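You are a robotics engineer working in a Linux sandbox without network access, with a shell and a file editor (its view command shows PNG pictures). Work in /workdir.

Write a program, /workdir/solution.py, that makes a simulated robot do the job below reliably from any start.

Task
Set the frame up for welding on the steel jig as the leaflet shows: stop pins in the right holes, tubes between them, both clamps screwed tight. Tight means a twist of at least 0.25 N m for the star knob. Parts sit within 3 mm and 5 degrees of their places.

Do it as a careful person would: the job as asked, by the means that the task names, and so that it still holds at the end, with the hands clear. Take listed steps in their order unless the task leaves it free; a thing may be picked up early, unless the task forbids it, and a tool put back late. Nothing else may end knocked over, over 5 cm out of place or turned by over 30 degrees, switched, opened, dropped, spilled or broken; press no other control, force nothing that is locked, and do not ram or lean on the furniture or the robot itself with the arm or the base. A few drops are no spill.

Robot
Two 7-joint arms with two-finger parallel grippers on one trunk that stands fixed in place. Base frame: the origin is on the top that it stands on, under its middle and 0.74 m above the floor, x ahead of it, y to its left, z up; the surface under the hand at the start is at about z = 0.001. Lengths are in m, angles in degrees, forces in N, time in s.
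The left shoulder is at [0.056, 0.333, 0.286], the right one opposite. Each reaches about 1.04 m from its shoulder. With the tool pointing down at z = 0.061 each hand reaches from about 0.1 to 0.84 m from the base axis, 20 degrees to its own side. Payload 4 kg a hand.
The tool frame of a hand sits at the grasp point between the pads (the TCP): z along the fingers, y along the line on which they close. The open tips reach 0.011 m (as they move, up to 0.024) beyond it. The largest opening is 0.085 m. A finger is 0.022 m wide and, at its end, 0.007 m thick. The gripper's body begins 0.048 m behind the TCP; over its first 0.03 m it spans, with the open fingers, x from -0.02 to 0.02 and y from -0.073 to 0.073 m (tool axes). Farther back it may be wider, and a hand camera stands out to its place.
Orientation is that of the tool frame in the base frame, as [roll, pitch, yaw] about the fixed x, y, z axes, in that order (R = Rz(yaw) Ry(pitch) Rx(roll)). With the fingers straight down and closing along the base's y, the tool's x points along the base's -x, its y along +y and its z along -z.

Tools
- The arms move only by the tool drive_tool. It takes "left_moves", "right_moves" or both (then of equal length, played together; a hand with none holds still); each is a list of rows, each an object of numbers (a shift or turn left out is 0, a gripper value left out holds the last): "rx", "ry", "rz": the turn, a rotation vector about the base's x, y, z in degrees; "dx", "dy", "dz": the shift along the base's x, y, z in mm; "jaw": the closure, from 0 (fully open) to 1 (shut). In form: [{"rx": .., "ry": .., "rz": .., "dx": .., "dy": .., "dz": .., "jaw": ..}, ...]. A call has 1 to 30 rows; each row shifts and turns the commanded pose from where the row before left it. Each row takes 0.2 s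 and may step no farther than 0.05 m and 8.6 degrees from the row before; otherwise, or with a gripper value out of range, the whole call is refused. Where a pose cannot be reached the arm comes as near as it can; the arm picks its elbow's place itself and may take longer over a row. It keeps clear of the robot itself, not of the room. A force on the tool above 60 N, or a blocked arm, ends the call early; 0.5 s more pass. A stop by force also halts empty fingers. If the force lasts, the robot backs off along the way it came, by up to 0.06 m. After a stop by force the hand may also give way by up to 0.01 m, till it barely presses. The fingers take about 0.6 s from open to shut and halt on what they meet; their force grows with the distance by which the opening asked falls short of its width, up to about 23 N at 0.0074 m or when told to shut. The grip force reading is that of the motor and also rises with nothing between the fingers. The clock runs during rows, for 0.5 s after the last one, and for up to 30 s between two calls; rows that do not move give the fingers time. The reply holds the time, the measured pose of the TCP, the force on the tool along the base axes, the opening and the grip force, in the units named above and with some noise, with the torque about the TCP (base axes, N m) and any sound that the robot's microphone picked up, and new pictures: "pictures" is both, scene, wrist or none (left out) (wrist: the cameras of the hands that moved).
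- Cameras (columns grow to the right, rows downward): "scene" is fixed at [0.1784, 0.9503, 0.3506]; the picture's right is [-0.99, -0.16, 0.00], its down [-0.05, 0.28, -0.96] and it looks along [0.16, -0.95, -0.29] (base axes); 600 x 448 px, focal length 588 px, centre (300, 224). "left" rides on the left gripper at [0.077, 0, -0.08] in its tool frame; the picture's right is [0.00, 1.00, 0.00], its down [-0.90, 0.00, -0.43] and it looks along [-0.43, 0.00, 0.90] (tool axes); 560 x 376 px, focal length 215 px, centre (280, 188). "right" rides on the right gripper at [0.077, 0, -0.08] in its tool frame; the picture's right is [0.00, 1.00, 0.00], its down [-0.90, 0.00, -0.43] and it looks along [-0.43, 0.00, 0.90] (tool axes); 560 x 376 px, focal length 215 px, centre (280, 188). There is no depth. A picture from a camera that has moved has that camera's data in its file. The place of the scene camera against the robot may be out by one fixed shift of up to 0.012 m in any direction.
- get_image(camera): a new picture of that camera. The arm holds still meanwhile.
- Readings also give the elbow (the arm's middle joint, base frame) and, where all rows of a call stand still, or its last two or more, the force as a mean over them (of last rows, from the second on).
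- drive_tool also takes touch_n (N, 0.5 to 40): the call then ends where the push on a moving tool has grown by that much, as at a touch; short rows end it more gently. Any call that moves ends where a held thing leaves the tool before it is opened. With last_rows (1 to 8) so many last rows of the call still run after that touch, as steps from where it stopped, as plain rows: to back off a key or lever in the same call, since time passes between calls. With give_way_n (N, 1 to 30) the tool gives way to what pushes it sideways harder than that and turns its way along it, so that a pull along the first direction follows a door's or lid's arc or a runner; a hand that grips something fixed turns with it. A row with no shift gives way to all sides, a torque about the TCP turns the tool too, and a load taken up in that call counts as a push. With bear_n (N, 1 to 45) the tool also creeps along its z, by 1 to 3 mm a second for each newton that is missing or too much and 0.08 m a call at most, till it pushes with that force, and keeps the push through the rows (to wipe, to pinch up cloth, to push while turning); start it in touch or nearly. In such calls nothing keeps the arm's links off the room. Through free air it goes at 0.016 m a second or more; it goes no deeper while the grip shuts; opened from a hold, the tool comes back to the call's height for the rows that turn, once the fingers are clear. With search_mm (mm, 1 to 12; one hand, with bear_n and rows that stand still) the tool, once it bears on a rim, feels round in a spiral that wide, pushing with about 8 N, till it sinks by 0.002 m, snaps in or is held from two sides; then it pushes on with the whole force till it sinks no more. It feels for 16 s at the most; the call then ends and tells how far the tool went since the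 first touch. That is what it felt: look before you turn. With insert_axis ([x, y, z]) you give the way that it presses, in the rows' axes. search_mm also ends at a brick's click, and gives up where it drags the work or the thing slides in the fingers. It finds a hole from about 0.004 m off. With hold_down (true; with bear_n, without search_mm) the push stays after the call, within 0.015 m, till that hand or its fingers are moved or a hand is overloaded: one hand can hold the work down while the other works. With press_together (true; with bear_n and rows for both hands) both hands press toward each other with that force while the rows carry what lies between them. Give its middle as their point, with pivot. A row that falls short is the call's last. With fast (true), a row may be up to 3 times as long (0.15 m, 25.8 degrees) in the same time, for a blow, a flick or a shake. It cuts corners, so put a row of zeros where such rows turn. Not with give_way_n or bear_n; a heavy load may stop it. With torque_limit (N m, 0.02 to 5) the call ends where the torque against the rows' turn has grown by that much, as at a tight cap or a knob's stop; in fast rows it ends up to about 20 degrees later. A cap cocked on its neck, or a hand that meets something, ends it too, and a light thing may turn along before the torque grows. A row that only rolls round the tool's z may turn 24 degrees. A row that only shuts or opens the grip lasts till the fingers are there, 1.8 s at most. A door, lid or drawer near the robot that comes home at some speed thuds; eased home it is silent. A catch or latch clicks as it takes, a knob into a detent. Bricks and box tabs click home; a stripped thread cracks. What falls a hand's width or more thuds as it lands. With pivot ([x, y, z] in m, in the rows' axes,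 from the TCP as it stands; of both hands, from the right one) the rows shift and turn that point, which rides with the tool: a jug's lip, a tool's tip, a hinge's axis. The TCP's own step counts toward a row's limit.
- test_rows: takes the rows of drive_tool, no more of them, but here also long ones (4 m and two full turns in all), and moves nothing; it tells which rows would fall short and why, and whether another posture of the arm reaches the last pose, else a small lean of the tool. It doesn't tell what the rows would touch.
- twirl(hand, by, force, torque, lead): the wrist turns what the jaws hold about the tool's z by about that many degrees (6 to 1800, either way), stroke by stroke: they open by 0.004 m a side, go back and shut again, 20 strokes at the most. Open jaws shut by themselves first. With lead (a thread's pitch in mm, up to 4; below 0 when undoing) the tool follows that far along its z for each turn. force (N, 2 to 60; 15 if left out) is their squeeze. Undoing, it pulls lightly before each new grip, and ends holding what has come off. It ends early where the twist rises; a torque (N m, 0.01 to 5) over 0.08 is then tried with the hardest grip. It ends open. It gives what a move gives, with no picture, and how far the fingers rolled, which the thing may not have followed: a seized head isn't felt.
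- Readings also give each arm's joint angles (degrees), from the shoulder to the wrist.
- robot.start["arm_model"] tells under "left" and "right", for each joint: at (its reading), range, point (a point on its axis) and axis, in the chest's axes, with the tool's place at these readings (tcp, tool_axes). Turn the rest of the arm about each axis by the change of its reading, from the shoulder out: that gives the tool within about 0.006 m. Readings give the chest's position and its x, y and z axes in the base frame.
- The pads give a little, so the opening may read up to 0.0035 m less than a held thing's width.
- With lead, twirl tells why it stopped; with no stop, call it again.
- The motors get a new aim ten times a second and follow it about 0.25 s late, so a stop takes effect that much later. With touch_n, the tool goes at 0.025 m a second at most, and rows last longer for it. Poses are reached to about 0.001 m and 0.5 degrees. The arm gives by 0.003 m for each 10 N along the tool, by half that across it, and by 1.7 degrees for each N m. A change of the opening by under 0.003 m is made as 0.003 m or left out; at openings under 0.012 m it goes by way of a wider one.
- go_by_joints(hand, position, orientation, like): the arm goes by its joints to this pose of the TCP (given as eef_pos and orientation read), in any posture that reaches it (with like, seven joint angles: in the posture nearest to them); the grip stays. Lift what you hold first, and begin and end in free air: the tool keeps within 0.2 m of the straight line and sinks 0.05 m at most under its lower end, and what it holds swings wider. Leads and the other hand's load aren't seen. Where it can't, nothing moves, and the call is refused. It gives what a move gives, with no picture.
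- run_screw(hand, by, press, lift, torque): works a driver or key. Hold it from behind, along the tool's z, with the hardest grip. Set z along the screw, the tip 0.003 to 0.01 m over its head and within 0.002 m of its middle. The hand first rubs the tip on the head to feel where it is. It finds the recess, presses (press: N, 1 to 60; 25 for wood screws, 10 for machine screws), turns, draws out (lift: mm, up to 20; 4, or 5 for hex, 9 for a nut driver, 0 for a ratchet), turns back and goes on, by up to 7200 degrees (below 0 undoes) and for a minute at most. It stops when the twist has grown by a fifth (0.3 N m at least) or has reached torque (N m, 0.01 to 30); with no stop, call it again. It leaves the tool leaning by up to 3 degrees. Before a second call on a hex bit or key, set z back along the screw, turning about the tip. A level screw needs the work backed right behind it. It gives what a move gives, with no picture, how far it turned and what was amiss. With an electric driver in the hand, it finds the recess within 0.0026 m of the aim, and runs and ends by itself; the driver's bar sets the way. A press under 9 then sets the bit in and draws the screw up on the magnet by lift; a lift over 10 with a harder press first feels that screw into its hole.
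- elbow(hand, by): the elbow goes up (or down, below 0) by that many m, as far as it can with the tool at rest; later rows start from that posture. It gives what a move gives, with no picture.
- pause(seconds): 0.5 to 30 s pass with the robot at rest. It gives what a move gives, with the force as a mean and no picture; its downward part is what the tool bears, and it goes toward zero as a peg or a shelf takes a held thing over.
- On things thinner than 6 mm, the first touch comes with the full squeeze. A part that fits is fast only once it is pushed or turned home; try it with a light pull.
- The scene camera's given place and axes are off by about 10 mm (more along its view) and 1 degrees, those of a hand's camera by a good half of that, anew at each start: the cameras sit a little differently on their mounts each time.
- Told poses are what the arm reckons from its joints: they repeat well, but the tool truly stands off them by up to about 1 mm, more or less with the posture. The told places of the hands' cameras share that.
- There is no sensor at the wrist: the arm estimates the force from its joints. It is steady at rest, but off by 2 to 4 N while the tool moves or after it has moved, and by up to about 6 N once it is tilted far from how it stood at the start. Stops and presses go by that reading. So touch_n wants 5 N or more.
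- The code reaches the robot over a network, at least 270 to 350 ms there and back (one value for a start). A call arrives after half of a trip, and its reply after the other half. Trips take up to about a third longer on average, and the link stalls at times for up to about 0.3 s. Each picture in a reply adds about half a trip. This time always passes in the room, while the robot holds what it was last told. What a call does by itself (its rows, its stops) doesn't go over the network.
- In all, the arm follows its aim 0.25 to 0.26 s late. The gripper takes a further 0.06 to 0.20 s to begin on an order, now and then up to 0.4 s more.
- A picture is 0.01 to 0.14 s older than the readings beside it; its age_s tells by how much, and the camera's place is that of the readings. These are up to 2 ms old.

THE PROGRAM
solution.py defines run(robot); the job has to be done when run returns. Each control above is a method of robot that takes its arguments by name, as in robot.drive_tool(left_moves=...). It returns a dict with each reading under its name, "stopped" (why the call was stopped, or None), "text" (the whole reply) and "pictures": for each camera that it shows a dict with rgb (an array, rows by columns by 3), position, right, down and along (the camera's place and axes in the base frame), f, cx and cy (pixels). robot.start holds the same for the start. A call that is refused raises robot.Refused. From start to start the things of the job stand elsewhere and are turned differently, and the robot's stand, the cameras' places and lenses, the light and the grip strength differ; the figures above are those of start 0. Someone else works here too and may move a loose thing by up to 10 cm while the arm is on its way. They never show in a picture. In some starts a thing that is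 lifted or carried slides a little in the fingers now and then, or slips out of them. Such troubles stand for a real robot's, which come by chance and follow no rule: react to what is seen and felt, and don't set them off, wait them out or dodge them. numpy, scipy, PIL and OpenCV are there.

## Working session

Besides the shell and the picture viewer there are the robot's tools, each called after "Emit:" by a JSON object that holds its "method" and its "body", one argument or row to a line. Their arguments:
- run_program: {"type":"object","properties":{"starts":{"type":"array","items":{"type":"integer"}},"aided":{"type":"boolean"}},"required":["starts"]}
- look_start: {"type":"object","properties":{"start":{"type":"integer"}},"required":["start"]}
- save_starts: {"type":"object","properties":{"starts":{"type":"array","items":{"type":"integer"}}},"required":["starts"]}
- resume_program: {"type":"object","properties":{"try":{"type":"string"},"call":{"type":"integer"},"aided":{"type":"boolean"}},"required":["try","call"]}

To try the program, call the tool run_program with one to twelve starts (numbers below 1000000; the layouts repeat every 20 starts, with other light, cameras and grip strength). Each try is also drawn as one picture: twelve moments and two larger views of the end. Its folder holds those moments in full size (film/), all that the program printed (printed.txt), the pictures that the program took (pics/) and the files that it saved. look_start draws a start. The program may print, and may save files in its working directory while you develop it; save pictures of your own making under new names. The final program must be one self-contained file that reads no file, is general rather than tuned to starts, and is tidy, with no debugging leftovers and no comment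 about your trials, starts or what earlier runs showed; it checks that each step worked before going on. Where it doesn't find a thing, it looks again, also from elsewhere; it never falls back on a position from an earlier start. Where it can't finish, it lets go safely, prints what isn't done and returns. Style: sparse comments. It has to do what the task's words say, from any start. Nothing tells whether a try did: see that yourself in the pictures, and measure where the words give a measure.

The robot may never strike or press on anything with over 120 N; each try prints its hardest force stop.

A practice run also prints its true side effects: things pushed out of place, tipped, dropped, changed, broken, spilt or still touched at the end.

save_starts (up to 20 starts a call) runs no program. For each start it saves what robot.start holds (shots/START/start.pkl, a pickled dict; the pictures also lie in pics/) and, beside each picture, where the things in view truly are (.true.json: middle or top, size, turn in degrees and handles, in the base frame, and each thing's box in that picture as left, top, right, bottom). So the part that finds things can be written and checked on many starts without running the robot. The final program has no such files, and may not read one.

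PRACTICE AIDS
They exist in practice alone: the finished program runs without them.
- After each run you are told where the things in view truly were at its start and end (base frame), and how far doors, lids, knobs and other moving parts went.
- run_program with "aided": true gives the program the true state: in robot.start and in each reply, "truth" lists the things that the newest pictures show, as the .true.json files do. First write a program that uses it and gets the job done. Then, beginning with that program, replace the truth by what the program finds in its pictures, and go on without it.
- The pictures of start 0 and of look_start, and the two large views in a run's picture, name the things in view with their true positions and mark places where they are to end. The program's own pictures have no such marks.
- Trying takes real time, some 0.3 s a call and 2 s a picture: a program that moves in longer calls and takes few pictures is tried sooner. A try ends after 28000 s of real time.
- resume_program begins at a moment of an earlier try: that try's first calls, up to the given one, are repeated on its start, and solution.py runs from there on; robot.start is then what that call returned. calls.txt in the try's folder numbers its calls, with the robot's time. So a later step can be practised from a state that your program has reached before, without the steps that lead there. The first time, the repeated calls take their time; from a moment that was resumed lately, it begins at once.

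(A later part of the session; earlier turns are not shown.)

```bash
cd /workdir && cat scratch/off.py scratch/mont.py scratch/plan_off.py; cat scratch/layouts.txt | cut -c1-420
```

```text
import pickle,glob,sys,time,types
sys.path.insert(0,'/workdir'); sys.path.insert(0,'/workdir/scratch')
import importlib.util
exec("".join(open(f).read() for f in sorted(glob.glob("/workdir/src/[0-9]*.py"))))
from mont import mont
np.set_printoptions(precision=3,suppress=True,linewidth=200)
K={k.name:k for k in KINDS}
def mkview(f,white=None):
    d=pickle.load(open(f,'rb'))
    rgb=cv2.imdecode(d['png'],1) if 'png' in d else d['rgb']
    arm=types.SimpleNamespace(at=d['tool'],gap=d['gap'],eye=d['eye'],name=d['arm'],white=d.get('white',white),focal=d['f'],centre=d['centre'],size=np.array([560,376]),jig=d['jig'])
    v=View(arm,dict(rgb=rgb),[Box(*b) for b in d['bodies']]); v.d=d
    return v
def draw(v,fits=(),sc=2,mask=False):
    im=cv2.resize((255*(v.raw/255)**.8).astype(np.uint8),None,fx=sc,fy=sc,interpolation=cv2.INTER_CUBIC)
    if mask:
        uv=np.dstack(np.meshgrid(np.arange(0,560,4.),np.arange(0,376,4.)))
        for u,w in uv[~v.shows(v.onto(uv,0.0))]: cv2.circle(im,(int(u*sc),int(w*sc)),1,(255,0,255),-1)
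    for f,c in fits:
        E,_=f.visible(v)
        for u,w in f.pixels(v,f.T,E[:,:3]): cv2.circle(im,(int(round(((u+.5)*sc-.5)*4)),int(round(((w+.5)*sc-.5)*4))),4,c,-1,cv2.LINE_AA,2)
    return im
import json
def truth_of(s):
    th={}
    for f in glob.glob(f'/workdir/shots/{s%20}/pics/*.true.json'):
        for t in json.load(open(f))['things']: th[tuple(t['centre'])]=t
    return list(th.values())
def world(v):
    """A Job as it stood when the view was taken."""
    j=Job.__new__(Job); d=v.d
    class Fake:
        Refused=Exception; start=pickle.load(open('/workdir/shots/0/start.pkl','rb'))
    Job.__init__(j,Fake); j.jig=d['wjig']; j.rack=d['rack'] and Box(*d['rack']); j.leaflet=(-.22,.22)
    j.parts=[Part(K[n],T) for n,T,h in d['parts'] if not h]
    return j
def zoom(im,v,p,sc,w=210):
    u,x=(v.project(np.array(p))*sc).astype(int); im=np.pad(im,((w,w),(w,w),(0,0))); u=np.clip(u,0,im.shape[1]-2*w); x=np.clip(x,0,im.shape[0]-2*w)
    return im[x:x+2*w,u:u+2*w].copy()
import sys, pickle, numpy as np, cv2, glob
def mont(ims, cols, out, sc=1):
    ims=[cv2.resize(i,None,fx=sc,fy=sc,interpolation=cv2.INTER_CUBIC if sc>1 else cv2.INTER_AREA) for i in ims]
    h=max(i.shape[0] for i in ims); w=max(i.shape[1] for i in ims)
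    M=np.zeros((h*((len(ims)+cols-1)//cols),w*cols,3),np.uint8)
    for k,i in enumerate(ims): M[(k//cols)*h:(k//cols)*h+i.shape[0],(k%cols)*w:(k%cols)*w+i.shape[1]]=i
    cv2.imwrite(out,M[:,:,::-1])
def load(f):
    if f.endswith('.png'): return np.ascontiguousarray(cv2.imread(f)[:,:,::-1])
    return list(pickle.load(open(f,'rb'))['pictures'].values())[0]['rgb']
if __name__=='__main__':
    mont([load(f) for f in sys.argv[3:]], int(sys.argv[1]), 'scratch/v.png', float(sys.argv[2]))
import pickle,sys,time
sys.path.insert(0,'/workdir/scratch')
from off import *
class Fake:
    Refused=Exception
    def __init__(s,d): s.start=d
K={k.name:k for k in KINDS}
for s in map(int,sys.argv[1:]) if sys.argv[1:] else range(20):
    j=Job(Fake(pickle.load(open(f'/workdir/shots/{s}/start.pkl','rb')))); th=truth_of(s)
    pins=np.array([t['centre'] for t in th if t['name']=='stop pin' and t['size'][2]>.05]); c=(pins.max(0)+pins.min(0))/2-(0,.33,0)
    j.jig=pose((c[0],c[1],PLATE_Z)); j.leaflet=(-.14,.3) if s in(0,6) else (-.21,.23); j.bare[:]=True
    j.rack=Box(pose((c[0],c[1]+.33,.013)),(.122,.058,.013))
    for t in th:
        if t['name'] in K:
            k=K[t['name']]; j.parts.append(Part(k,pose((*t['centre'][:2],RACK_Z if k is PIN else 0),t['yaw']+90*(k is CROSS))))
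    for a in j.arms: a.aim=j.rest(a)
    out=[];t0=time.time()
    for slot in j.slots:
        goal=j.jig@slot.nominal
        loose=[p for p in j.parts if p.kind is slot.kind and not p.strayed]
        if not loose: out.append('-'); continue
        p=min(loose,key=lambda p:np.linalg.norm(p.middle-goal[:3,3]))
        pl=j.plan(p,goal,slot.kind is KNOB)
        if pl is None: out.append(f'NONE:{p.kind.name}{p.T[:2,3]}')
        else:
            arm,pick,gap,end,G=pl; lean=round(np.degrees(np.arccos(-G[2,2]))); 
            A=pick;B=shifted(end@G,UP*(slot.entry+.016)); load=p.kind.balls
            balls=np.vstack([hand_balls(p.kind.width),np.c_[apply(inv(G),load[:,:3]),load[:,3]]])
            path=j.way(arm,A,B,arm.posture(A)[0][6],balls,j.obstacles(p),.007)
            out.append(arm.name[0]+(f'{lean}d' if lean else '')+(f'o{G[0,3]*1000:.0f}' if abs(G[0,3])>.001 else '')+('n' if gap<p.kind.width+.01 else '')+(':%.0f'%(100*(max(T[2,3] for T in path))) if path else ':NOWAY'))
            arm.aim=B; o=j.link.other(arm); o.aim=j.rest(o)
        p.T=goal; p.strayed=True
    print(s,' '.join(out),round(time.time()-t0))
0 [0.439, 0.3216, 0.2832] [0.3756, -0.0185, 0.3817] [-179.9, 0.2, -179.9] [-180.0, 0.0, -179.9] [0.0002, -0.0001, 0.2858] [215.0, 215.0, 588.0] [0.1784 0.9503 0.3506]
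     clamp bar (0.187, -0.166, 0.008) [0.168, 0.028, 0.015] 108.0 0
     clamp bar (0.21, -0.37, 0.008) [0.168, 0.028, 0.015] -120.0 0
     cross tube (0.442, -0.425, 0.013) [0.025, 0.138, 0.025] -62.0 0
     long tube (0.296, 0.225, 0.013) [0.272, 0.025, 0.025] -172.0 0
     long tube (0.438, -0.215, 0.013) [0.272, 0.025, 0.025] 13.0 0
     short tube (0.409, -0.299, 0.013) [0.172, 0.025, 0.025] 1.0 0
     short tube (0.427, -0.349, 0.013) [0.172, 0.025, 0.025] 3.0 0
     star knob (0.518, 0.448, 0.014) [0.041, 0.041, 0.027] 143.0 0
     stop pin (0.288, 0.306, 0.035) [0.025, 0.025, 0.058] -90.0 0
     stop pin (0.288, 0.364, 0.035) [0.025, 0.025, 0.058] -90.0 0
     stop pin (0.35, 0.306, 0.035) [0.025, 0.025, 0.058] -90.0 0
     stop pin (0.35, 0.364, 0.035) [0.025, 0.025, 0.058] -90.0 0
     stop pin (0.412, 0.306, 0.035) [0.025, 0.025, 0.058] -90.0 0
     stop pin (0.412, 0.364, 0.035) [0.025, 0.025, 0.058] -90.0 0
     stop pin (0.474, 0.306, 0.035) [0.025, 0.025, 0.058] -90.0 0
     stop pin (0.474, 0.364, 0.035) [0.025, 0.025, 0.058] -90.0 0
1 [0.3678, 0.4518, 0.3453] [0.3719, 0.0573, 0.2535] [180.0, 0.0, 179.9] [180.0, 0.0, -179.9] [0.0, -0.0001, 0.2858] [215.0, 215.0, 615.4] [-0.2719  1.2668  0.5026]
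     clamp bar (0.142, -0.143, 0.008) [0.168, 0.028, 0.015] 8.0 0
     clamp bar (0.247, -0.314, 0.008) [0.168, 0.028, 0.015] 30.0 0
     cross tube (0.495, -0.312, 0.013) [0.025, 0.138, 0.025] 79.0 0
     long tube (0.389, -0.125, 0.013) [0.272, 0.025, 0.025] 1.0 0
     long tube (0.395, 0.331, 0.013) [0.272, 0.025, 0.025] 180.0 0
     short tube (0.446, -0.253, 0.013) [0.172, 0.025, 0.025] -3.0 0
     short tube (0.471, -0.197, 0.013) [0.172, 0.025, 0.025] -1.0 0
     star knob (0.49, 0.565, 0.014) [0.041, 0.041, 0.027] -48.0 0
     stop pin (0.288, 0.406, 0.035) [0.025, 0.025, 0.058] -90.0 0
     stop pin (0.288, 0.464, 0.035) [0.025, 0.025, 0.058] -90.0 0
     stop pin (0.35, 0.406, 0.035) [0.025, 0.025, 0.058] -90.0 0
     stop pin (0.35, 0.464, 0.035) [0.025, 0.025, 0.058] -90.0 0
     stop pin (0.412, 0.406, 0.035) [0.025, 0.025, 0.058] -90.0 0
     stop pin (0.412, 0.464, 0.035) [0.025, 0.025, 0.058] -90.0 0
     stop pin (0.474, 0.406, 0.035) [0.025, 0.025, 0.058] -90.0 0
     stop pin (0.474, 0.464, 0.035) [0.025, 0.025, 0.058] -90.0 0
2 [0.422, 0.1823, 0.2955] [0.4343, -0.1495, 0.3417] [180.0, 0.0, 179.9] [-180.0, 0.0, -180.0] [-0.0001, 0.0, 0.2859] [215.0, 215.0, 534.2] [-0.0413 -0.979   0.4015]
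     clamp bar (0.204, -0.43, 0.008) [0.168, 0.028, 0.015] 89.0 0
     clamp bar (0.274, -0.469, 0.008) [0.168, 0.028, 0.015] 74.0 0
     cross tube (0.534, -0.519, 0.013) [0.025, 0.138, 0.025] -92.0 0
     long tube (0.369, -0.316, 0.013) [0.272, 0.025, 0.025] 0.0 0
     long tube (0.386, 0.141, 0.013) [0.272, 0.025, 0.025] -177.0 0
     short tube (0.434, -0.444, 0.013) [0.172, 0.025, 0.025] 8.0 0
     short tube (0.506, -0.383, 0.013) [0.172, 0.025, 0.025] 1.0 0
     star knob (0.563, 0.232, 0.014) [0.041, 0.041, 0.027] -41.0 0
     stop pin (0.288, 0.206, 0.035) [0.025, 0.025, 0.058] -90.0 0
     stop pin (0.288, 0.264, 0.035) [0.025, 0.025, 0.058] -90.0 0
     stop pin (0.35, 0.206, 0.035) [0.025, 0.025, 0.058] -90.0 0
     stop pin (0.35, 0.264, 0.035) [0.025, 0.025, 0.058] -90.0 0
     stop pin (0.412, 0.206, 0.035) [0.025, 0.025, 0.058] -90.0 0
     stop pin (0.412, 0.264, 0.035) [0.025, 0.025, 0.058] -90.0 0
     stop pin (0.474, 0.206, 0.035) [0.025, 0.025, 0.058] -90.0 0
     stop pin (0.474, 0.264, 0.035) [0.025, 0.025, 0.058] -90.0 0
3 [0.4272, 0.3364, 0.2824] [0.5364, -0.0863, 0.2782] [180.0, 0.0, 180.0] [180.0, 0.0, 180.0] [0.0001, -0.0, 0.2858] [215.0, 215.0, 615.4] [-0.519   1.3259  0.6835]
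     clamp bar (0.115, -0.048, 0.008) [0.168, 0.028, 0.015] -72.0 0
     clamp bar (0.245, -0.326, 0.008) [0.168, 0.028, 0.015] 3.0 0
     cross tube (0.462, -0.444, 0.013) [0.025, 0.138, 0.025] -104.0 0
     long tube (0.376, -0.231, 0.013) [0.272, 0.025, 0.025] -4.0 0
     long tube (0.403, 0.239, 0.013) [0.272, 0.025, 0.025] 178.0 0
     short tube (0.454, -0.288, 0.013) [0.172, 0.025, 0.025] 4.0 0
     short tube (0.502, -0.35, 0.013) [0.172, 0.025, 0.025] -4.0 0
     star knob (0.64, 0.346, 0.014) [0.041, 0.041, 0.027] -122.0 0
     stop pin (0.288, 0.306, 0.035) [0.025, 0.025, 0.058] -90.0 0
     stop pin (0.288, 0.364, 0.035) [0.025, 0.025, 0.058] -90.0 0
     stop pin (0.35, 0.306, 0.035) [0.025, 0.025, 0.058] -90.0 0
     stop pin (0.35, 0.364, 0.035) [0.025, 0.025, 0.058] -90.0 0
     stop pin (0.412, 0.306, 0.035) [0.025, 0.025, 0.058] -90.0 0
     stop pin (0.412, 0.364, 0.035) [0.025, 0.025, 0.058] -90.0 0
     stop pin (0.474, 0.306, 0.035) [0.025, 0.025, 0.058] -90.0 0
     stop pin (0.474, 0.364, 0.035) [0.025, 0.025, 0.058] -90.0 0
4 [0.3904, 0.2442, 0.3158] [0.3549, -0.1244, 0.3725] [180.0, 0.3, -179.5] [-179.9, 0.0, 180.0] [0.0, -0.0, 0.2856] [215.0, 215.0, 615.4] [-0.093  -1.2349  0.5126]
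     clamp bar (0.163, -0.108, 0.008) [0.168, 0.028, 0.015] -73.0 0
     clamp bar (0.228, -0.375, 0.008) [0.168, 0.028, 0.015] -36.0 0
     cross tube (0.487, -0.419, 0.013) [0.025, 0.138, 0.025] -67.0 0
     frame leaflet (0.641, 0.019, 0.133) [0.42, 0.193, 0.265] -92.0 0
     long tube (0.373, 0.232, 0.013) [0.272, 0.025, 0.025] -177.0 0
     long tube (0.412, -0.224, 0.013) [0.272, 0.025, 0.025] 1.0 0
     short tube (0.446, -0.35, 0.013) [0.172, 0.025, 0.025] 1.0 0
     short tube (0.458, -0.294, 0.013) [0.172, 0.025, 0.025] -3.0 0
     stop pin (0.288, 0.306, 0.035) [0.025, 0.025, 0.058] -90.0 0
     stop pin (0.288, 0.364, 0.035) [0.025, 0.025, 0.058] -90.0 0
     stop pin (0.35, 0.306, 0.035) [0.025, 0.025, 0.058] -90.0 0
     stop pin (0.35, 0.364, 0.035) [0.025, 0.025, 0.058] -90.0 0
     stop pin (0.412, 0.306, 0.035) [0.025, 0.025, 0.058] -90.0 0
     stop pin (0.412, 0.364, 0.035) [0.025, 0.025, 0.058] -90.0 0
     stop pin (0.474, 0.306, 0.035) [0.025, 0.025, 0.058] -90.0 0
     stop pin (0.474, 0.364, 0.035) [0.025, 0.025, 0.058] -90.0 0
5 [0.4227, 0.4, 0.3577] [0.3736, 0.0377, 0.3095] [180.0, -0.1, 180.0] [-179.9, 0.0, -179.8] [-0.0002, 0.0001, 0.2858] [215.0, 215.0, 607.4] [ 0.0765 -0.8273  0.3422]
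     clamp bar (0.132, -0.166, 0.008) [0.168, 0.028, 0.015] 67.0 0
     clamp bar (0.374, -0.359, 0.008) [0.168, 0.028, 0.015] -4.0 0
     cross tube (0.451, -0.301, 0.013) [0.025, 0.138, 0.025] -90.0 0
     long tube (0.34, 0.324, 0.013) [0.272, 0.025, 0.025] -178.0 0
     long tube (0.351, -0.133, 0.013) [0.272, 0.025, 0.025] -3.0 0
     short tube (0.355, -0.199, 0.013) [0.172, 0.025, 0.025] -3.0 0
     short tube (0.415, -0.257, 0.013) [0.172, 0.025, 0.025] -2.0 0
     star knob (0.215, 0.234, 0.014) [0.041, 0.041, 0.027] 23.0 0
     stop pin (0.288, 0.406, 0.035) [0.025, 0.025, 0.058] -90.0 0
     stop pin (0.288, 0.464, 0.035) [0.025, 0.025, 0.058] -90.0 0
     stop pin (0.35, 0.406, 0.035) [0.025, 0.025, 0.058] -90.0 0
     stop pin (0.35, 0.464, 0.035) [0.025, 0.025, 0.058] -90.0 0
     stop pin (0.412, 0.406, 0.035) [0.025, 0.025, 0.058] -90.0 0
     stop pin (0.412, 0.464, 0.035) [0.025, 0.025, 0.058] -90.0 0
     stop pin (0.474, 0.406, 0.035) [0.025, 0.025, 0.058] -90.0 0
     stop pin (0.474, 0.464, 0.035) [0.025, 0.025, 0.058] -90.0 0
6 [0.4349, 0.3259, 0.2911] [0.4553, -0.0672, 0.288] [179.9, 0.1, -179.9] [179.9, 0.0, 180.0] [0.0002, 0.0001, 0.2859] [215.0, 215.0, 615.4] [-0.3204  1.5939  0.5088]
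     clamp bar (-0.06, -0.35, 0.008) [0.168, 0.028, 0.015] -78.0 0
     clamp bar (0.045, -0.169, 0.008) [0.168, 0.028, 0.015] -116.0 0
     cross tube (0.268, -0.427, 0.013) [0.025, 0.138, 0.025] -80.0 0
     long tube (0.164, 0.235, 0.013) [0.272, 0.025, 0.025] -180.0 0
     long tube (0.307, -0.221, 0.013) [0.272, 0.025, 0.025] 7.0 0
     short tube (0.264, -0.352, 0.013) [0.172, 0.025, 0.025] -6.0 0
     short tube (0.329, -0.284, 0.013) [0.172, 0.025, 0.025] 3.0 0
     star knob (0.293, 0.438, 0.014) [0.041, 0.041, 0.027] -99.0 0
     stop pin (0.188, 0.306, 0.035) [0.025, 0.025, 0.058] -90.0 0
     stop pin (0.188, 0.364, 0.035) [0.025, 0.025, 0.058] -90.0 0
     stop pin (0.25, 0.306, 0.035) [0.025, 0.025, 0.058] -90.0 0
     stop pin (0.25, 0.364, 0.035) [0.025, 0.025, 0.058] -90.0 0
     stop pin (0.312, 0.306, 0.035) [0.025, 0.025, 0.058] -90.0 0
     stop pin (0.312, 0.364, 0.035) [0.025, 0.025, 0.058] -90.0 0
     stop pin (0.374, 0.306, 0.035) [0.025, 0.025, 0.058] -90.0 0
     stop pin (0.374, 0.364, 0.035) [0.025, 0.025, 0.058] -90.0 0
7 [0.4296, 0.1646, 0.3618] [0.4123, -0.2042, 0.3836] [-179.9, -0.1, -179.8] [179.9, 0.1, -180.0] [0.0001, -0.0, 0.2858] [215.0, 215.0, 542.3] [ 0.0186 -1.0283  0.3731]
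     clamp bar (0.092, -0.47, 0.008) [0.168, 0.028, 0.015] 159.0 0
     clamp bar (0.224, -0.057, 0.008) [0.168, 0.028, 0.015] 93.0 0
     cross tube (0.566, -0.521, 0.013) [0.025, 0.138, 0.025] -84.0 0
     long tube (0.335, -0.316, 0.013) [0.272, 0.025, 0.025] 1.0 0
     long tube (0.4, 0.146, 0.013) [0.272, 0.025, 0.025] 177.0 0
     short tube (0.427, -0.388, 0.013) [0.172, 0.025, 0.025] -6.0 0
     short tube (0.44, -0.456, 0.013) [0.172, 0.025, 0.025] 3.0 0
     star knob (0.202, 0.258, 0.014) [0.041, 0.041, 0.027] -9.0 0
     stop pin (0.288, 0.206, 0.035) [0.025, 0.025, 0.058] -90.0 0
     stop pin (0.288, 0.264, 0.035) [0.025, 0.025, 0.058] -90.0 0
     stop pin (0.35, 0.206, 0.035) [0.025, 0.025, 0.058] -90.0 0
     stop pin (0.35, 0.264, 0.035) [0.025, 0.025, 0.058] -90.0 0
     stop pin (0.412, 0.206, 0.035) [0.025, 0.025, 0.058] -90.0 0
     stop pin (0.412, 0.264, 0.035) [0.025, 0.025, 0.058] -90.0 0
     stop pin (0.474, 0.206, 0.035) [0.025, 0.025, 0.058] -90.0 0
     stop pin (0.474, 0.264, 0.035) [0.025, 0.025, 0.058] -90.0 0
8 [0.3882, 0.2468, 0.3627] [0.3616, -0.1027, 0.3557] [180.0, 0.0, -179.9] [180.0, 0.0, 180.0] [-0.0, 0.0001, 0.286] [215.0, 215.0, 615.4] [-0.1472  1.2009  0.5033]
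     clamp bar (0.062, -0.165, 0.008) [0.168, 0.028, 0.015] -92.0 0
     clamp bar (0.217, -0.458, 0.008) [0.168, 0.028, 0.015] 1.0 0
     cross tube (0.445, -0.44, 0.013) [0.025, 0.138, 0.025] -98.0 0
     long tube (0.301, -0.208, 0.013) [0.272, 0.025, 0.025] 168.0 0
     long tube (0.337, 0.231, 0.013) [0.272, 0.025, 0.025] -179.0 0
     short tube (0.448, -0.348, 0.013) [0.172, 0.025, 0.025] 4.0 0
     short tube (0.46, -0.289, 0.013) [0.172, 0.025, 0.025] -4.0 0
     star knob (0.549, 0.321, 0.014) [0.041, 0.041, 0.027] 79.0 0
     stop pin (0.288, 0.306, 0.035) [0.025, 0.025, 0.058] -90.0 0
     stop pin (0.288, 0.364, 0.035) [0.025, 0.025, 0.058] -90.0 0
     stop pin (0.35, 0.306, 0.035) [0.025, 0.025, 0.058] -90.0 0
     stop pin (0.35, 0.364, 0.035) [0.025, 0.025, 0.058] -90.0 0
     stop pin (0.412, 0.306, 0.035) [0.025, 0.025, 0.058] -90.0 0
     stop pin (0.412, 0.364, 0.035) [0.025, 0.025, 0.058] -90.0 0
     stop pin (0.474, 0.306, 0.035) [0.025, 0.025, 0.058] -90.0 0
     stop pin (0.474, 0.364, 0.035) [0.025, 0.025, 0.058] -90.0 0
9 [0.5426, -0.0234, 0.2994] [0.4263, -0.5027, 0.287] [-180.0, -0.1, -179.9] [-180.0, 0.0, -180.0] [0.0001, 0.0, 0.2858] [215.0, 215.0, 496.1] [-0.1834  0.3995  0.5165]
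     clamp bar (0.127, -0.457, 0.008) [0.168, 0.028, 0.015] -38.0 0
     clamp bar (0.267, -0.692, 0.008) [0.168, 0.028, 0.015] -128.0 0
     cross tube (0.535, -0.717, 0.013) [0.025, 0.138, 0.025] -89.0 0
     long tube (0.346, -0.067, 0.013) [0.272, 0.025, 0.025] -175.0 0
     long tube (0.376, -0.518, 0.013) [0.272, 0.025, 0.025] -2.0 0
     short tube (0.467, -0.651, 0.013) [0.172, 0.025, 0.025] 4.0 0
     short tube (0.468, -0.591, 0.013) [0.172, 0.025, 0.025] 4.0 0
     star knob (0.134, 0.061, 0.014) [0.041, 0.041, 0.027] -161.0 0
     stop pin (0.288, 0.006, 0.035) [0.025, 0.025, 0.058] -90.0 0
     stop pin (0.288, 0.064, 0.035) [0.025, 0.025, 0.058] -90.0 0
     stop pin (0.35, 0.006, 0.035) [0.025, 0.025, 0.058] -90.0 0
     stop pin (0.35, 0.064, 0.035) [0.025, 0.025, 0.058] -90.0 0
     stop pin (0.412, 0.006, 0.035) [0.025, 0.025, 0.058] -90.0 0
     stop pin (0.412, 0.064, 0.035) [0.025, 0.025, 0.058] -90.0 0
     stop pin (0.474, 0.006, 0.035) [0.025, 0.025, 0.058] -90.0 0
     stop pin (0.474, 0.064, 0.035) [0.025, 0.025, 0.058] -90.0 0
10 [0.4284, 0.1669, 0.2744] [0.3773, -0.2629, 0.3311] [180.0, 0.0, -180.0] [180.0, 0.0, 180.0] [0.0001, 0.0002, 0.2857] [215.0, 215.0, 584.3] [-0.0324 -0.1161  1.0806]
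     clamp bar (0.051, -0.492, 0.008) [0.168, 0.028, 0.015] 123.0 0
     clamp bar (0.228, -0.497, 0.008) [0.168, 0.028, 0.015] 69.0 0
     cross tube (0.403, -0.58, 0.013) [0.025, 0.138, 0.025] -107.0 0
     long tube (0.276, -0.369, 0.013) [0.272, 0.025, 0.025] -2.0 0
     long tube (0.288, 0.1, 0.013) [0.272, 0.025, 0.025] 177.0 0
     short tube (0.41, -0.497, 0.013) [0.172, 0.025, 0.025] 4.0 0
     short tube (0.43, -0.436, 0.013) [0.172, 0.025, 0.025] -11.0 0
     star knob (0.471, 0.276, 0.014) [0.041, 0.041, 0.027] 22.0 0
     stop pin (0.238, 0.156, 0.035) [0.025, 0.025, 0.058] -90.0 0
     stop pin (0.238, 0.214, 0.035) [0.025, 0.025, 0.058] -90.0 0
     stop pin (0.3, 0.156, 0.035) [0.025, 0.025, 0.058] -90.0 0
     stop pin (0.3, 0.214, 0.035) [0.025, 0.025, 0.058] -90.0 0
     stop pin (0.362, 0.156, 0.035) [0.025, 0.025, 0.058] -90.0 0
     stop pin (0.362, 0.214, 0.035) [0.025, 0.025, 0.058] -90.0 0
     stop pin (0.424, 0.156, 0.035) [0.025, 0.025, 0.058] -90.0 0
     stop pin (0.424, 0.214, 0.035) [0.025, 0.025, 0.058] -90.0 0
11 [0.4175, 0.3482, 0.3715] [0.3749, -0.033, 0.2745] [-180.0, -0.1, 180.0] [-180.0, 0.0, -180.0] [0.0, -0.0002, 0.2858] [215.0, 215.0, 615.4] [-0.8472  1.125   0.621 ]
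     clamp bar (0.186, -0.008, 0.008) [0.168, 0.028, 0.015] 74.0 0
     clamp bar (0.275, -0.34, 0.008) [0.168, 0.028, 0.015] -97.0 0
     cross tube (0.527, -0.389, 0.013) [0.025, 0.138, 0.025] 85.0 0
     long tube (0.315, 0.279, 0.013) [0.272, 0.025, 0.025] 177.0 0
     long tube (0.342, -0.19, 0.013) [0.272, 0.025, 0.025] -3.0 0
     short tube (0.452, -0.244, 0.013) [0.172, 0.025, 0.025] -2.0 0
     short tube (0.478, -0.318, 0.013) [0.172, 0.025, 0.025] -14.0 0
     star knob (0.625, 0.305, 0.014) [0.041, 0.041, 0.027] 140.0 0
     stop pin (0.288, 0.356, 0.035) [0.025, 0.025, 0.058] -90.0 0
     stop pin (0.288, 0.414, 0.035) [0.025, 0.025, 0.058] -90.0 0
     stop pin (0.35, 0.356, 0.035) [0.025, 0.025, 0.058] -90.0 0
     stop pin (0.35, 0.414, 0.035) [0.025, 0.025, 0.058] -90.0 0
     stop pin (0.412, 0.356, 0.035) [0.025, 0.025, 0.058] -90.0 0
     stop pin (0.412, 0.414, 0.035) [0.025, 0.025, 0.058] -90.0 0
     stop pin (0.474, 0.356, 0.035) [0.025, 0.025, 0.058] -90.0 0
     stop pin (0.474, 0.414, 0.035) [0.025, 0.025, 0.058] -90.0 0
12 [0.5429, 0.0159, 0.2911] [0.4319, -0.3305, 0.3232] [180.0, 0.0, 180.0] [180.0, 0.1, 180.0] [0.0, -0.0002, 0.2857] [215.0, 215.0, 615.4] [-1.1547 -1.7533  0.9607]
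     clamp bar (0.079, -0.558, 0.008) [0.168, 0.028, 0.015] -84.0 0
     clamp bar (0.181, -0.587, 0.008) [0.168, 0.028, 0.015] -98.0 0
     cross tube (0.383, -0.643, 0.013) [0.025, 0.138, 0.025] -109.0 0
     long tube (0.227, -0.445, 0.013) [0.272, 0.025, 0.025] 0.0 0
     long tube (0.354, 0.035, 0.013) [0.272, 0.025, 0.025] -179.0 0
     short tube (0.329, -0.561, 0.013) [0.172, 0.025, 0.025] -8.0 0
     short tube (0.387, -0.498, 0.013) [0.172, 0.025, 0.025] -4.0 0
     star knob (0.467, 0.233, 0.014) [0.041, 0.041, 0.027] -27.0 0
     stop pin (0.188, 0.106, 0.035) [0.025, 0.025, 0.058] -90.0 0
     stop pin (0.188, 0.164, 0.035) [0.025, 0.025, 0.058] -90.0 0
     stop pin (0.25, 0.106, 0.035) [0.025, 0.025, 0.058] -90.0 0
     stop pin (0.25, 0.164, 0.035) [0.025, 0.025, 0.058] -90.0 0
     stop pin (0.312, 0.106, 0.035) [0.025, 0.025, 0.058] -90.0 0
     stop pin (0.312, 0.164, 0.035) [0.025, 0.025, 0.058] -90.0 0
     stop pin (0.374, 0.106, 0.035) [0.025, 0.025, 0.058] -90.0 0
     stop pin (0.374, 0.164, 0.035) [0.025, 0.025, 0.058] -90.0 0
13 [0.3826, 0.2554, 0.3423] [0.3622, -0.101, 0.3439] [-180.0, 0.0, -179.9] [-180.0, 0.0, -179.9] [0.0001, -0.0001, 0.2858] [215.0, 215.0, 578.9] [ 0.0902 -0.8953  0.4223]
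     clamp bar (0.068, -0.178, 0.008) [0.168, 0.028, 0.015] -119.0 0
     clamp bar (0.25, -0.383, 0.008) [0.168, 0.028, 0.015] -37.0 0
     cross tube (0.421, -0.428, 0.013) [0.025, 0.138, 0.025] -104.0 0
     long tube (0.366, 0.236, 0.013) [0.272, 0.025, 0.025] -174.0 0
     long tube (0.459, -0.236, 0.013) [0.272, 0.025, 0.025] -1.0 0
     short tube (0.436, -0.363, 0.013) [0.172, 0.025, 0.025] 0.0 0
     short tube (0.486, -0.299, 0.013) [0.172, 0.025, 0.025] 3.0 0
     star knob (0.172, 0.206, 0.014) [0.041, 0.041, 0.027] 149.0 0
     stop pin (0.288, 0.306, 0.035) [0.025, 0.025, 0.058] -90.0 0
     stop pin (0.288, 0.364, 0.035) [0.025, 0.025, 0.058] -90.0 0
     stop pin (0.35, 0.306, 0.035) [0.025, 0.025, 0.058] -90.0 0
     stop pin (0.35, 0.364, 0.035) [0.025, 0.025, 0.058] -90.0 0
     stop pin (0.412, 0.306, 0.035) [0.025, 0.025, 0.058] -90.0 0
     stop pin (0.412, 0.364, 0.035) [0.025, 0.025, 0.058] -90.0 0
     stop pin (0.474, 0.306, 0.035) [0.025, 0.025, 0.058] -90.0 0
     stop pin (0.474, 0.364, 0.035) [0.025, 0.025, 0.058] -90.0 0
14 [0.4508, 0.3957, 0.3009] [0.3761, -0.0154, 0.3009] [180.0, 0.1, -179.8] [-180.0, 0.0, -179.9] [-0.0001, -0.0, 0.2859] [215.0, 215.0, 615.4] [-0.3824  1.0973  0.5388]
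     clamp bar (0.106, -0.185, 0.008) [0.168, 0.028, 0.015] 19.0 0
     clamp bar (0.273, -0.263, 0.008) [0.168, 0.028, 0.015] -68.0 0
     cross tube (0.442, -0.352, 0.013) [0.025, 0.138, 0.025] -95.0 0
     long tube (0.351, 0.343, 0.013) [0.272, 0.025, 0.025] 177.0 0
     long tube (0.394, -0.118, 0.013) [0.272, 0.025, 0.025] -2.0 0
     short tube (0.423, -0.257, 0.013) [0.172, 0.025, 0.025] -2.0 0
     short tube (0.444, -0.189, 0.013) [0.172, 0.025, 0.025] 4.0 0
     star knob (0.616, 0.442, 0.014) [0.041, 0.041, 0.027] 169.0 0
     stop pin (0.288, 0.406, 0.035) [0.025, 0.025, 0.058] -90.0 0
     stop pin (0.288, 0.464, 0.035) [0.025, 0.025, 0.058] -90.0 0
     stop pin (0.35, 0.406, 0.035) [0.025, 0.025, 0.058] -90.0 0
     stop pin (0.35, 0.464, 0.035) [0.025, 0.025, 0.058] -90.0 0
     stop pin (0.412, 0.406, 0.035) [0.025, 0.025, 0.058] -90.0 0
     stop pin (0.412, 0.464, 0.035) [0.025, 0.025, 0.058] -90.0 0
     stop pin (0.474, 0.406, 0.035) [0.025, 0.025, 0.058] -90.0 0
     stop pin (0.474, 0.464, 0.035) [0.025, 0.025, 0.058] -90.0 0
15 [0.4353, 0.1485, 0.3351] [0.427, -0.1708, 0.3456] [180.0, 0.0, -179.9] [-180.0, 0.0, -179.9] [-0.0001, 0.0001, 0.2857] [215.0, 215.0, 615.4] [-0.0706 -1.2502  0.6056]
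     clamp bar (0.13, -0.47, 0.008) [0.168, 0.028, 0.015] 117.0 0
     clamp bar (0.304, -0.487, 0.008) [0.168, 0.028, 0.015] -99.0 0
     cross tube (0.458, -0.521, 0.013) [0.025, 0.138, 0.025] -71.0 0
     long tube (0.314, -0.301, 0.013) [0.272, 0.025, 0.025] -12.0 0
     long tube (0.359, 0.134, 0.013) [0.272, 0.025, 0.025] 179.0 0
     short tube (0.469, -0.381, 0.013) [0.172, 0.025, 0.025] 3.0 0
     short tube (0.488, -0.443, 0.013) [0.172, 0.025, 0.025] -2.0 0
     star knob (0.647, 0.238, 0.014) [0.041, 0.041, 0.027] -44.0 0
     stop pin (0.288, 0.206, 0.035) [0.025, 0.025, 0.058] -90.0 0
     stop pin (0.288, 0.264, 0.035) [0.025, 0.025, 0.058] -90.0 0
     stop pin (0.35, 0.206, 0.035) [0.025, 0.025, 0.058] -90.0 0
     stop pin (0.35, 0.264, 0.035) [0.025, 0.025, 0.058] -90.0 0
     stop pin (0.412, 0.206, 0.035) [0.025, 0.025, 0.058] -90.0 0
     stop pin (0.412, 0.264, 0.035) [0.025, 0.025, 0.058] -90.0 0
     stop pin (0.474, 0.206, 0.035) [0.025, 0.025, 0.058] -90.0 0
     stop pin (0.474, 0.264, 0.035) [0.025, 0.025, 0.058] -90.0 0
16 [0.4499, 0.0947, 0.3043] [0.4507, -0.3042, 0.3405] [-180.0, 0.0, -179.9] [-179.9, 0.1, 179.9] [-0.0001, 0.0, 0.286] [215.0, 215.0, 500.3] [ 0.0205 -1.0005  0.4889]
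     clamp bar (-0.007, -0.483, 0.008) [0.168, 0.028, 0.015] -41.0 0
     clamp bar (0.168, -0.494, 0.008) [0.168, 0.028, 0.015] -86.0 0
     cross tube (0.275, -0.567, 0.013) [0.025, 0.138, 0.025] -88.0 0
     long tube (0.321, 0.077, 0.013) [0.272, 0.025, 0.025] -167.0 0
     long tube (0.343, -0.386, 0.013) [0.272, 0.025, 0.025] 1.0 0
     short tube (0.382, -0.501, 0.013) [0.172, 0.025, 0.025] -1.0 0
     short tube (0.39, -0.44, 0.013) [0.172, 0.025, 0.025] 4.0 0
     star knob (0.394, 0.314, 0.014) [0.041, 0.041, 0.027] 5.0 0
     stop pin (0.238, 0.156, 0.035) [0.025, 0.025, 0.058] -90.0 0
     stop pin (0.238, 0.214, 0.035) [0.025, 0.025, 0.058] -90.0 0
     stop pin (0.3, 0.156, 0.035) [0.025, 0.025, 0.058] -90.0 0
     stop pin (0.3, 0.214, 0.035) [0.025, 0.025, 0.058] -90.0 0
     stop pin (0.362, 0.156, 0.035) [0.025, 0.025, 0.058] -90.0 0
     stop pin (0.362, 0.214, 0.035) [0.025, 0.025, 0.058] -90.0 0
     stop pin (0.424, 0.156, 0.035) [0.025, 0.025, 0.058] -90.0 0
     stop pin (0.424, 0.214, 0.035) [0.025, 0.025, 0.058] -90.0 0
17 [0.4105, 0.2075, 0.3561] [0.4443, -0.1171, 0.3256] [180.0, -0.1, -180.0] [180.0, 0.0, -179.9] [0.0, -0.0001, 0.2858] [215.0, 215.0, 615.4] [-0.1959  1.1029  0.7007]
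     clamp bar (0.144, -0.13, 0.008) [0.168, 0.028, 0.015] -133.0 0
     clamp bar (0.53, -0.504, 0.008) [0.168, 0.028, 0.015] 172.0 0
     cross tube (0.451, -0.451, 0.013) [0.025, 0.138, 0.025] -90.0 0
     long tube (0.359, -0.28, 0.013) [0.272, 0.025, 0.025] -5.0 0
     long tube (0.416, 0.2, 0.013) [0.272, 0.025, 0.025] 179.0 0
     short tube (0.425, -0.407, 0.013) [0.172, 0.025, 0.025] -178.0 0
     short tube (0.452, -0.348, 0.013) [0.172, 0.025, 0.025] -4.0 0
     star knob (0.225, 0.4, 0.014) [0.041, 0.041, 0.027] -164.0 0
     stop pin (0.288, 0.256, 0.035) [0.025, 0.025, 0.058] -90.0 0
     stop pin (0.288, 0.314, 0.035) [0.025, 0.025, 0.058] -90.0 0
     stop pin (0.35, 0.256, 0.035) [0.025, 0.025, 0.058] -90.0 0
     stop pin (0.35, 0.314, 0.035) [0.025, 0.025, 0.058] -90.0 0
     stop pin (0.412, 0.256, 0.035) [0.025, 0.025, 0.058] -90.0 0
     stop pin (0.412, 0.314, 0.035) [0.025, 0.025, 0.058] -90.0 0
     stop pin (0.474, 0.256, 0.035) [0.025, 0.025, 0.058] -90.0 0
     stop pin (0.474, 0.314, 0.035) [0.025, 0.025, 0.058] -90.0 0
18 [0.4527, 0.4855, 0.2747] [0.3757, -0.0247, 0.3501] [180.0, 0.0, 180.0] [-180.0, 0.0, 179.9] [-0.0001, -0.0, 0.2859] [215.0, 215.0, 615.4] [ 0.0913 -0.8335  0.4335]
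     clamp bar (0.19, -0.231, 0.008) [0.168, 0.028, 0.015] -165.0 0
     clamp bar (0.306, -0.258, 0.008) [0.168, 0.028, 0.015] -90.0 0
     cross tube (0.476, -0.34, 0.013) [0.025, 0.138, 0.025] 72.0 0
     long tube (0.38, 0.344, 0.013) [0.272, 0.025, 0.025] 178.0 0
     long tube (0.389, -0.133, 0.013) [0.272, 0.025, 0.025] -1.0 0
     short tube (0.458, -0.264, 0.013) [0.172, 0.025, 0.025] 3.0 0
     short tube (0.477, -0.193, 0.013) [0.172, 0.025, 0.025] 1.0 0
     star knob (0.187, 0.162, 0.014) [0.041, 0.041, 0.027] -24.0 0
     stop pin (0.288, 0.406, 0.035) [0.025, 0.025, 0.058] -90.0 0
     stop pin (0.288, 0.464, 0.035) [0.025, 0.025, 0.058] -90.0 0
     stop pin (0.35, 0.406, 0.035) [0.025, 0.025, 0.058] -90.0 0
     stop pin (0.35, 0.464, 0.035) [0.025, 0.025, 0.058] -90.0 0
     stop pin (0.412, 0.406, 0.035) [0.025, 0.025, 0.058] -90.0 0
     stop pin (0.412, 0.464, 0.035) [0.025, 0.025, 0.058] -90.0 0
     stop pin (0.474, 0.406, 0.035) [0.025, 0.025, 0.058] -90.0 0
     stop pin (0.474, 0.464, 0.035) [0.025, 0.025, 0.058] -90.0 0
19 [0.3947, 0.2366, 0.3076] [0.5365, -0.0886, 0.279] [-179.9, 0.1, 180.0] [179.9, 0.1, 179.9] [-0.0, -0.0002, 0.2857] [215.0, 215.0, 615.4] [-0.7414 -1.2337  0.7124]
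     clamp bar (0.181, -0.144, 0.008) [0.168, 0.028, 0.015] 99.0 0
     clamp bar (0.208, -0.377, 0.008) [0.168, 0.028, 0.015] -104.0 0
     cross tube (0.438, -0.422, 0.013) [0.025, 0.138, 0.025] -97.0 0
     frame leaflet (0.651, 0.004, 0.133) [0.42, 0.193, 0.265] -90.0 0
     long tube (0.356, 0.238, 0.013) [0.272, 0.025, 0.025] 176.0 0
     long tube (0.375, -0.223, 0.013) [0.272, 0.025, 0.025] -8.0 0
     short tube (0.41, -0.294, 0.013) [0.172, 0.025, 0.025] 5.0 0
     short tube (0.423, -0.357, 0.013) [0.172, 0.025, 0.025] 1.0 0
     stop pin (0.288, 0.306, 0.035) [0.025, 0.025, 0.058] -90.0 0
     stop pin (0.288, 0.364, 0.035) [0.025, 0.025, 0.058] -90.0 0
     stop pin (0.35, 0.306, 0.035) [0.025, 0.025, 0.058] -90.0 0
     stop pin (0.35, 0.364, 0.035) [0.025, 0.025, 0.058] -90.0 0
     stop pin (0.412, 0.306, 0.035) [0.025, 0.025, 0.058] -90.0 0
     stop pin (0.412, 0.364, 0.035) [0.025, 0.025, 0.058] -90.0 0
     stop pin (0.474, 0.306, 0.035) [0.025, 0.025, 0.058] -90.0 0
     stop pin (0.474, 0.364, 0.035) [0.025, 0.025, 0.058] -90.0 0
```

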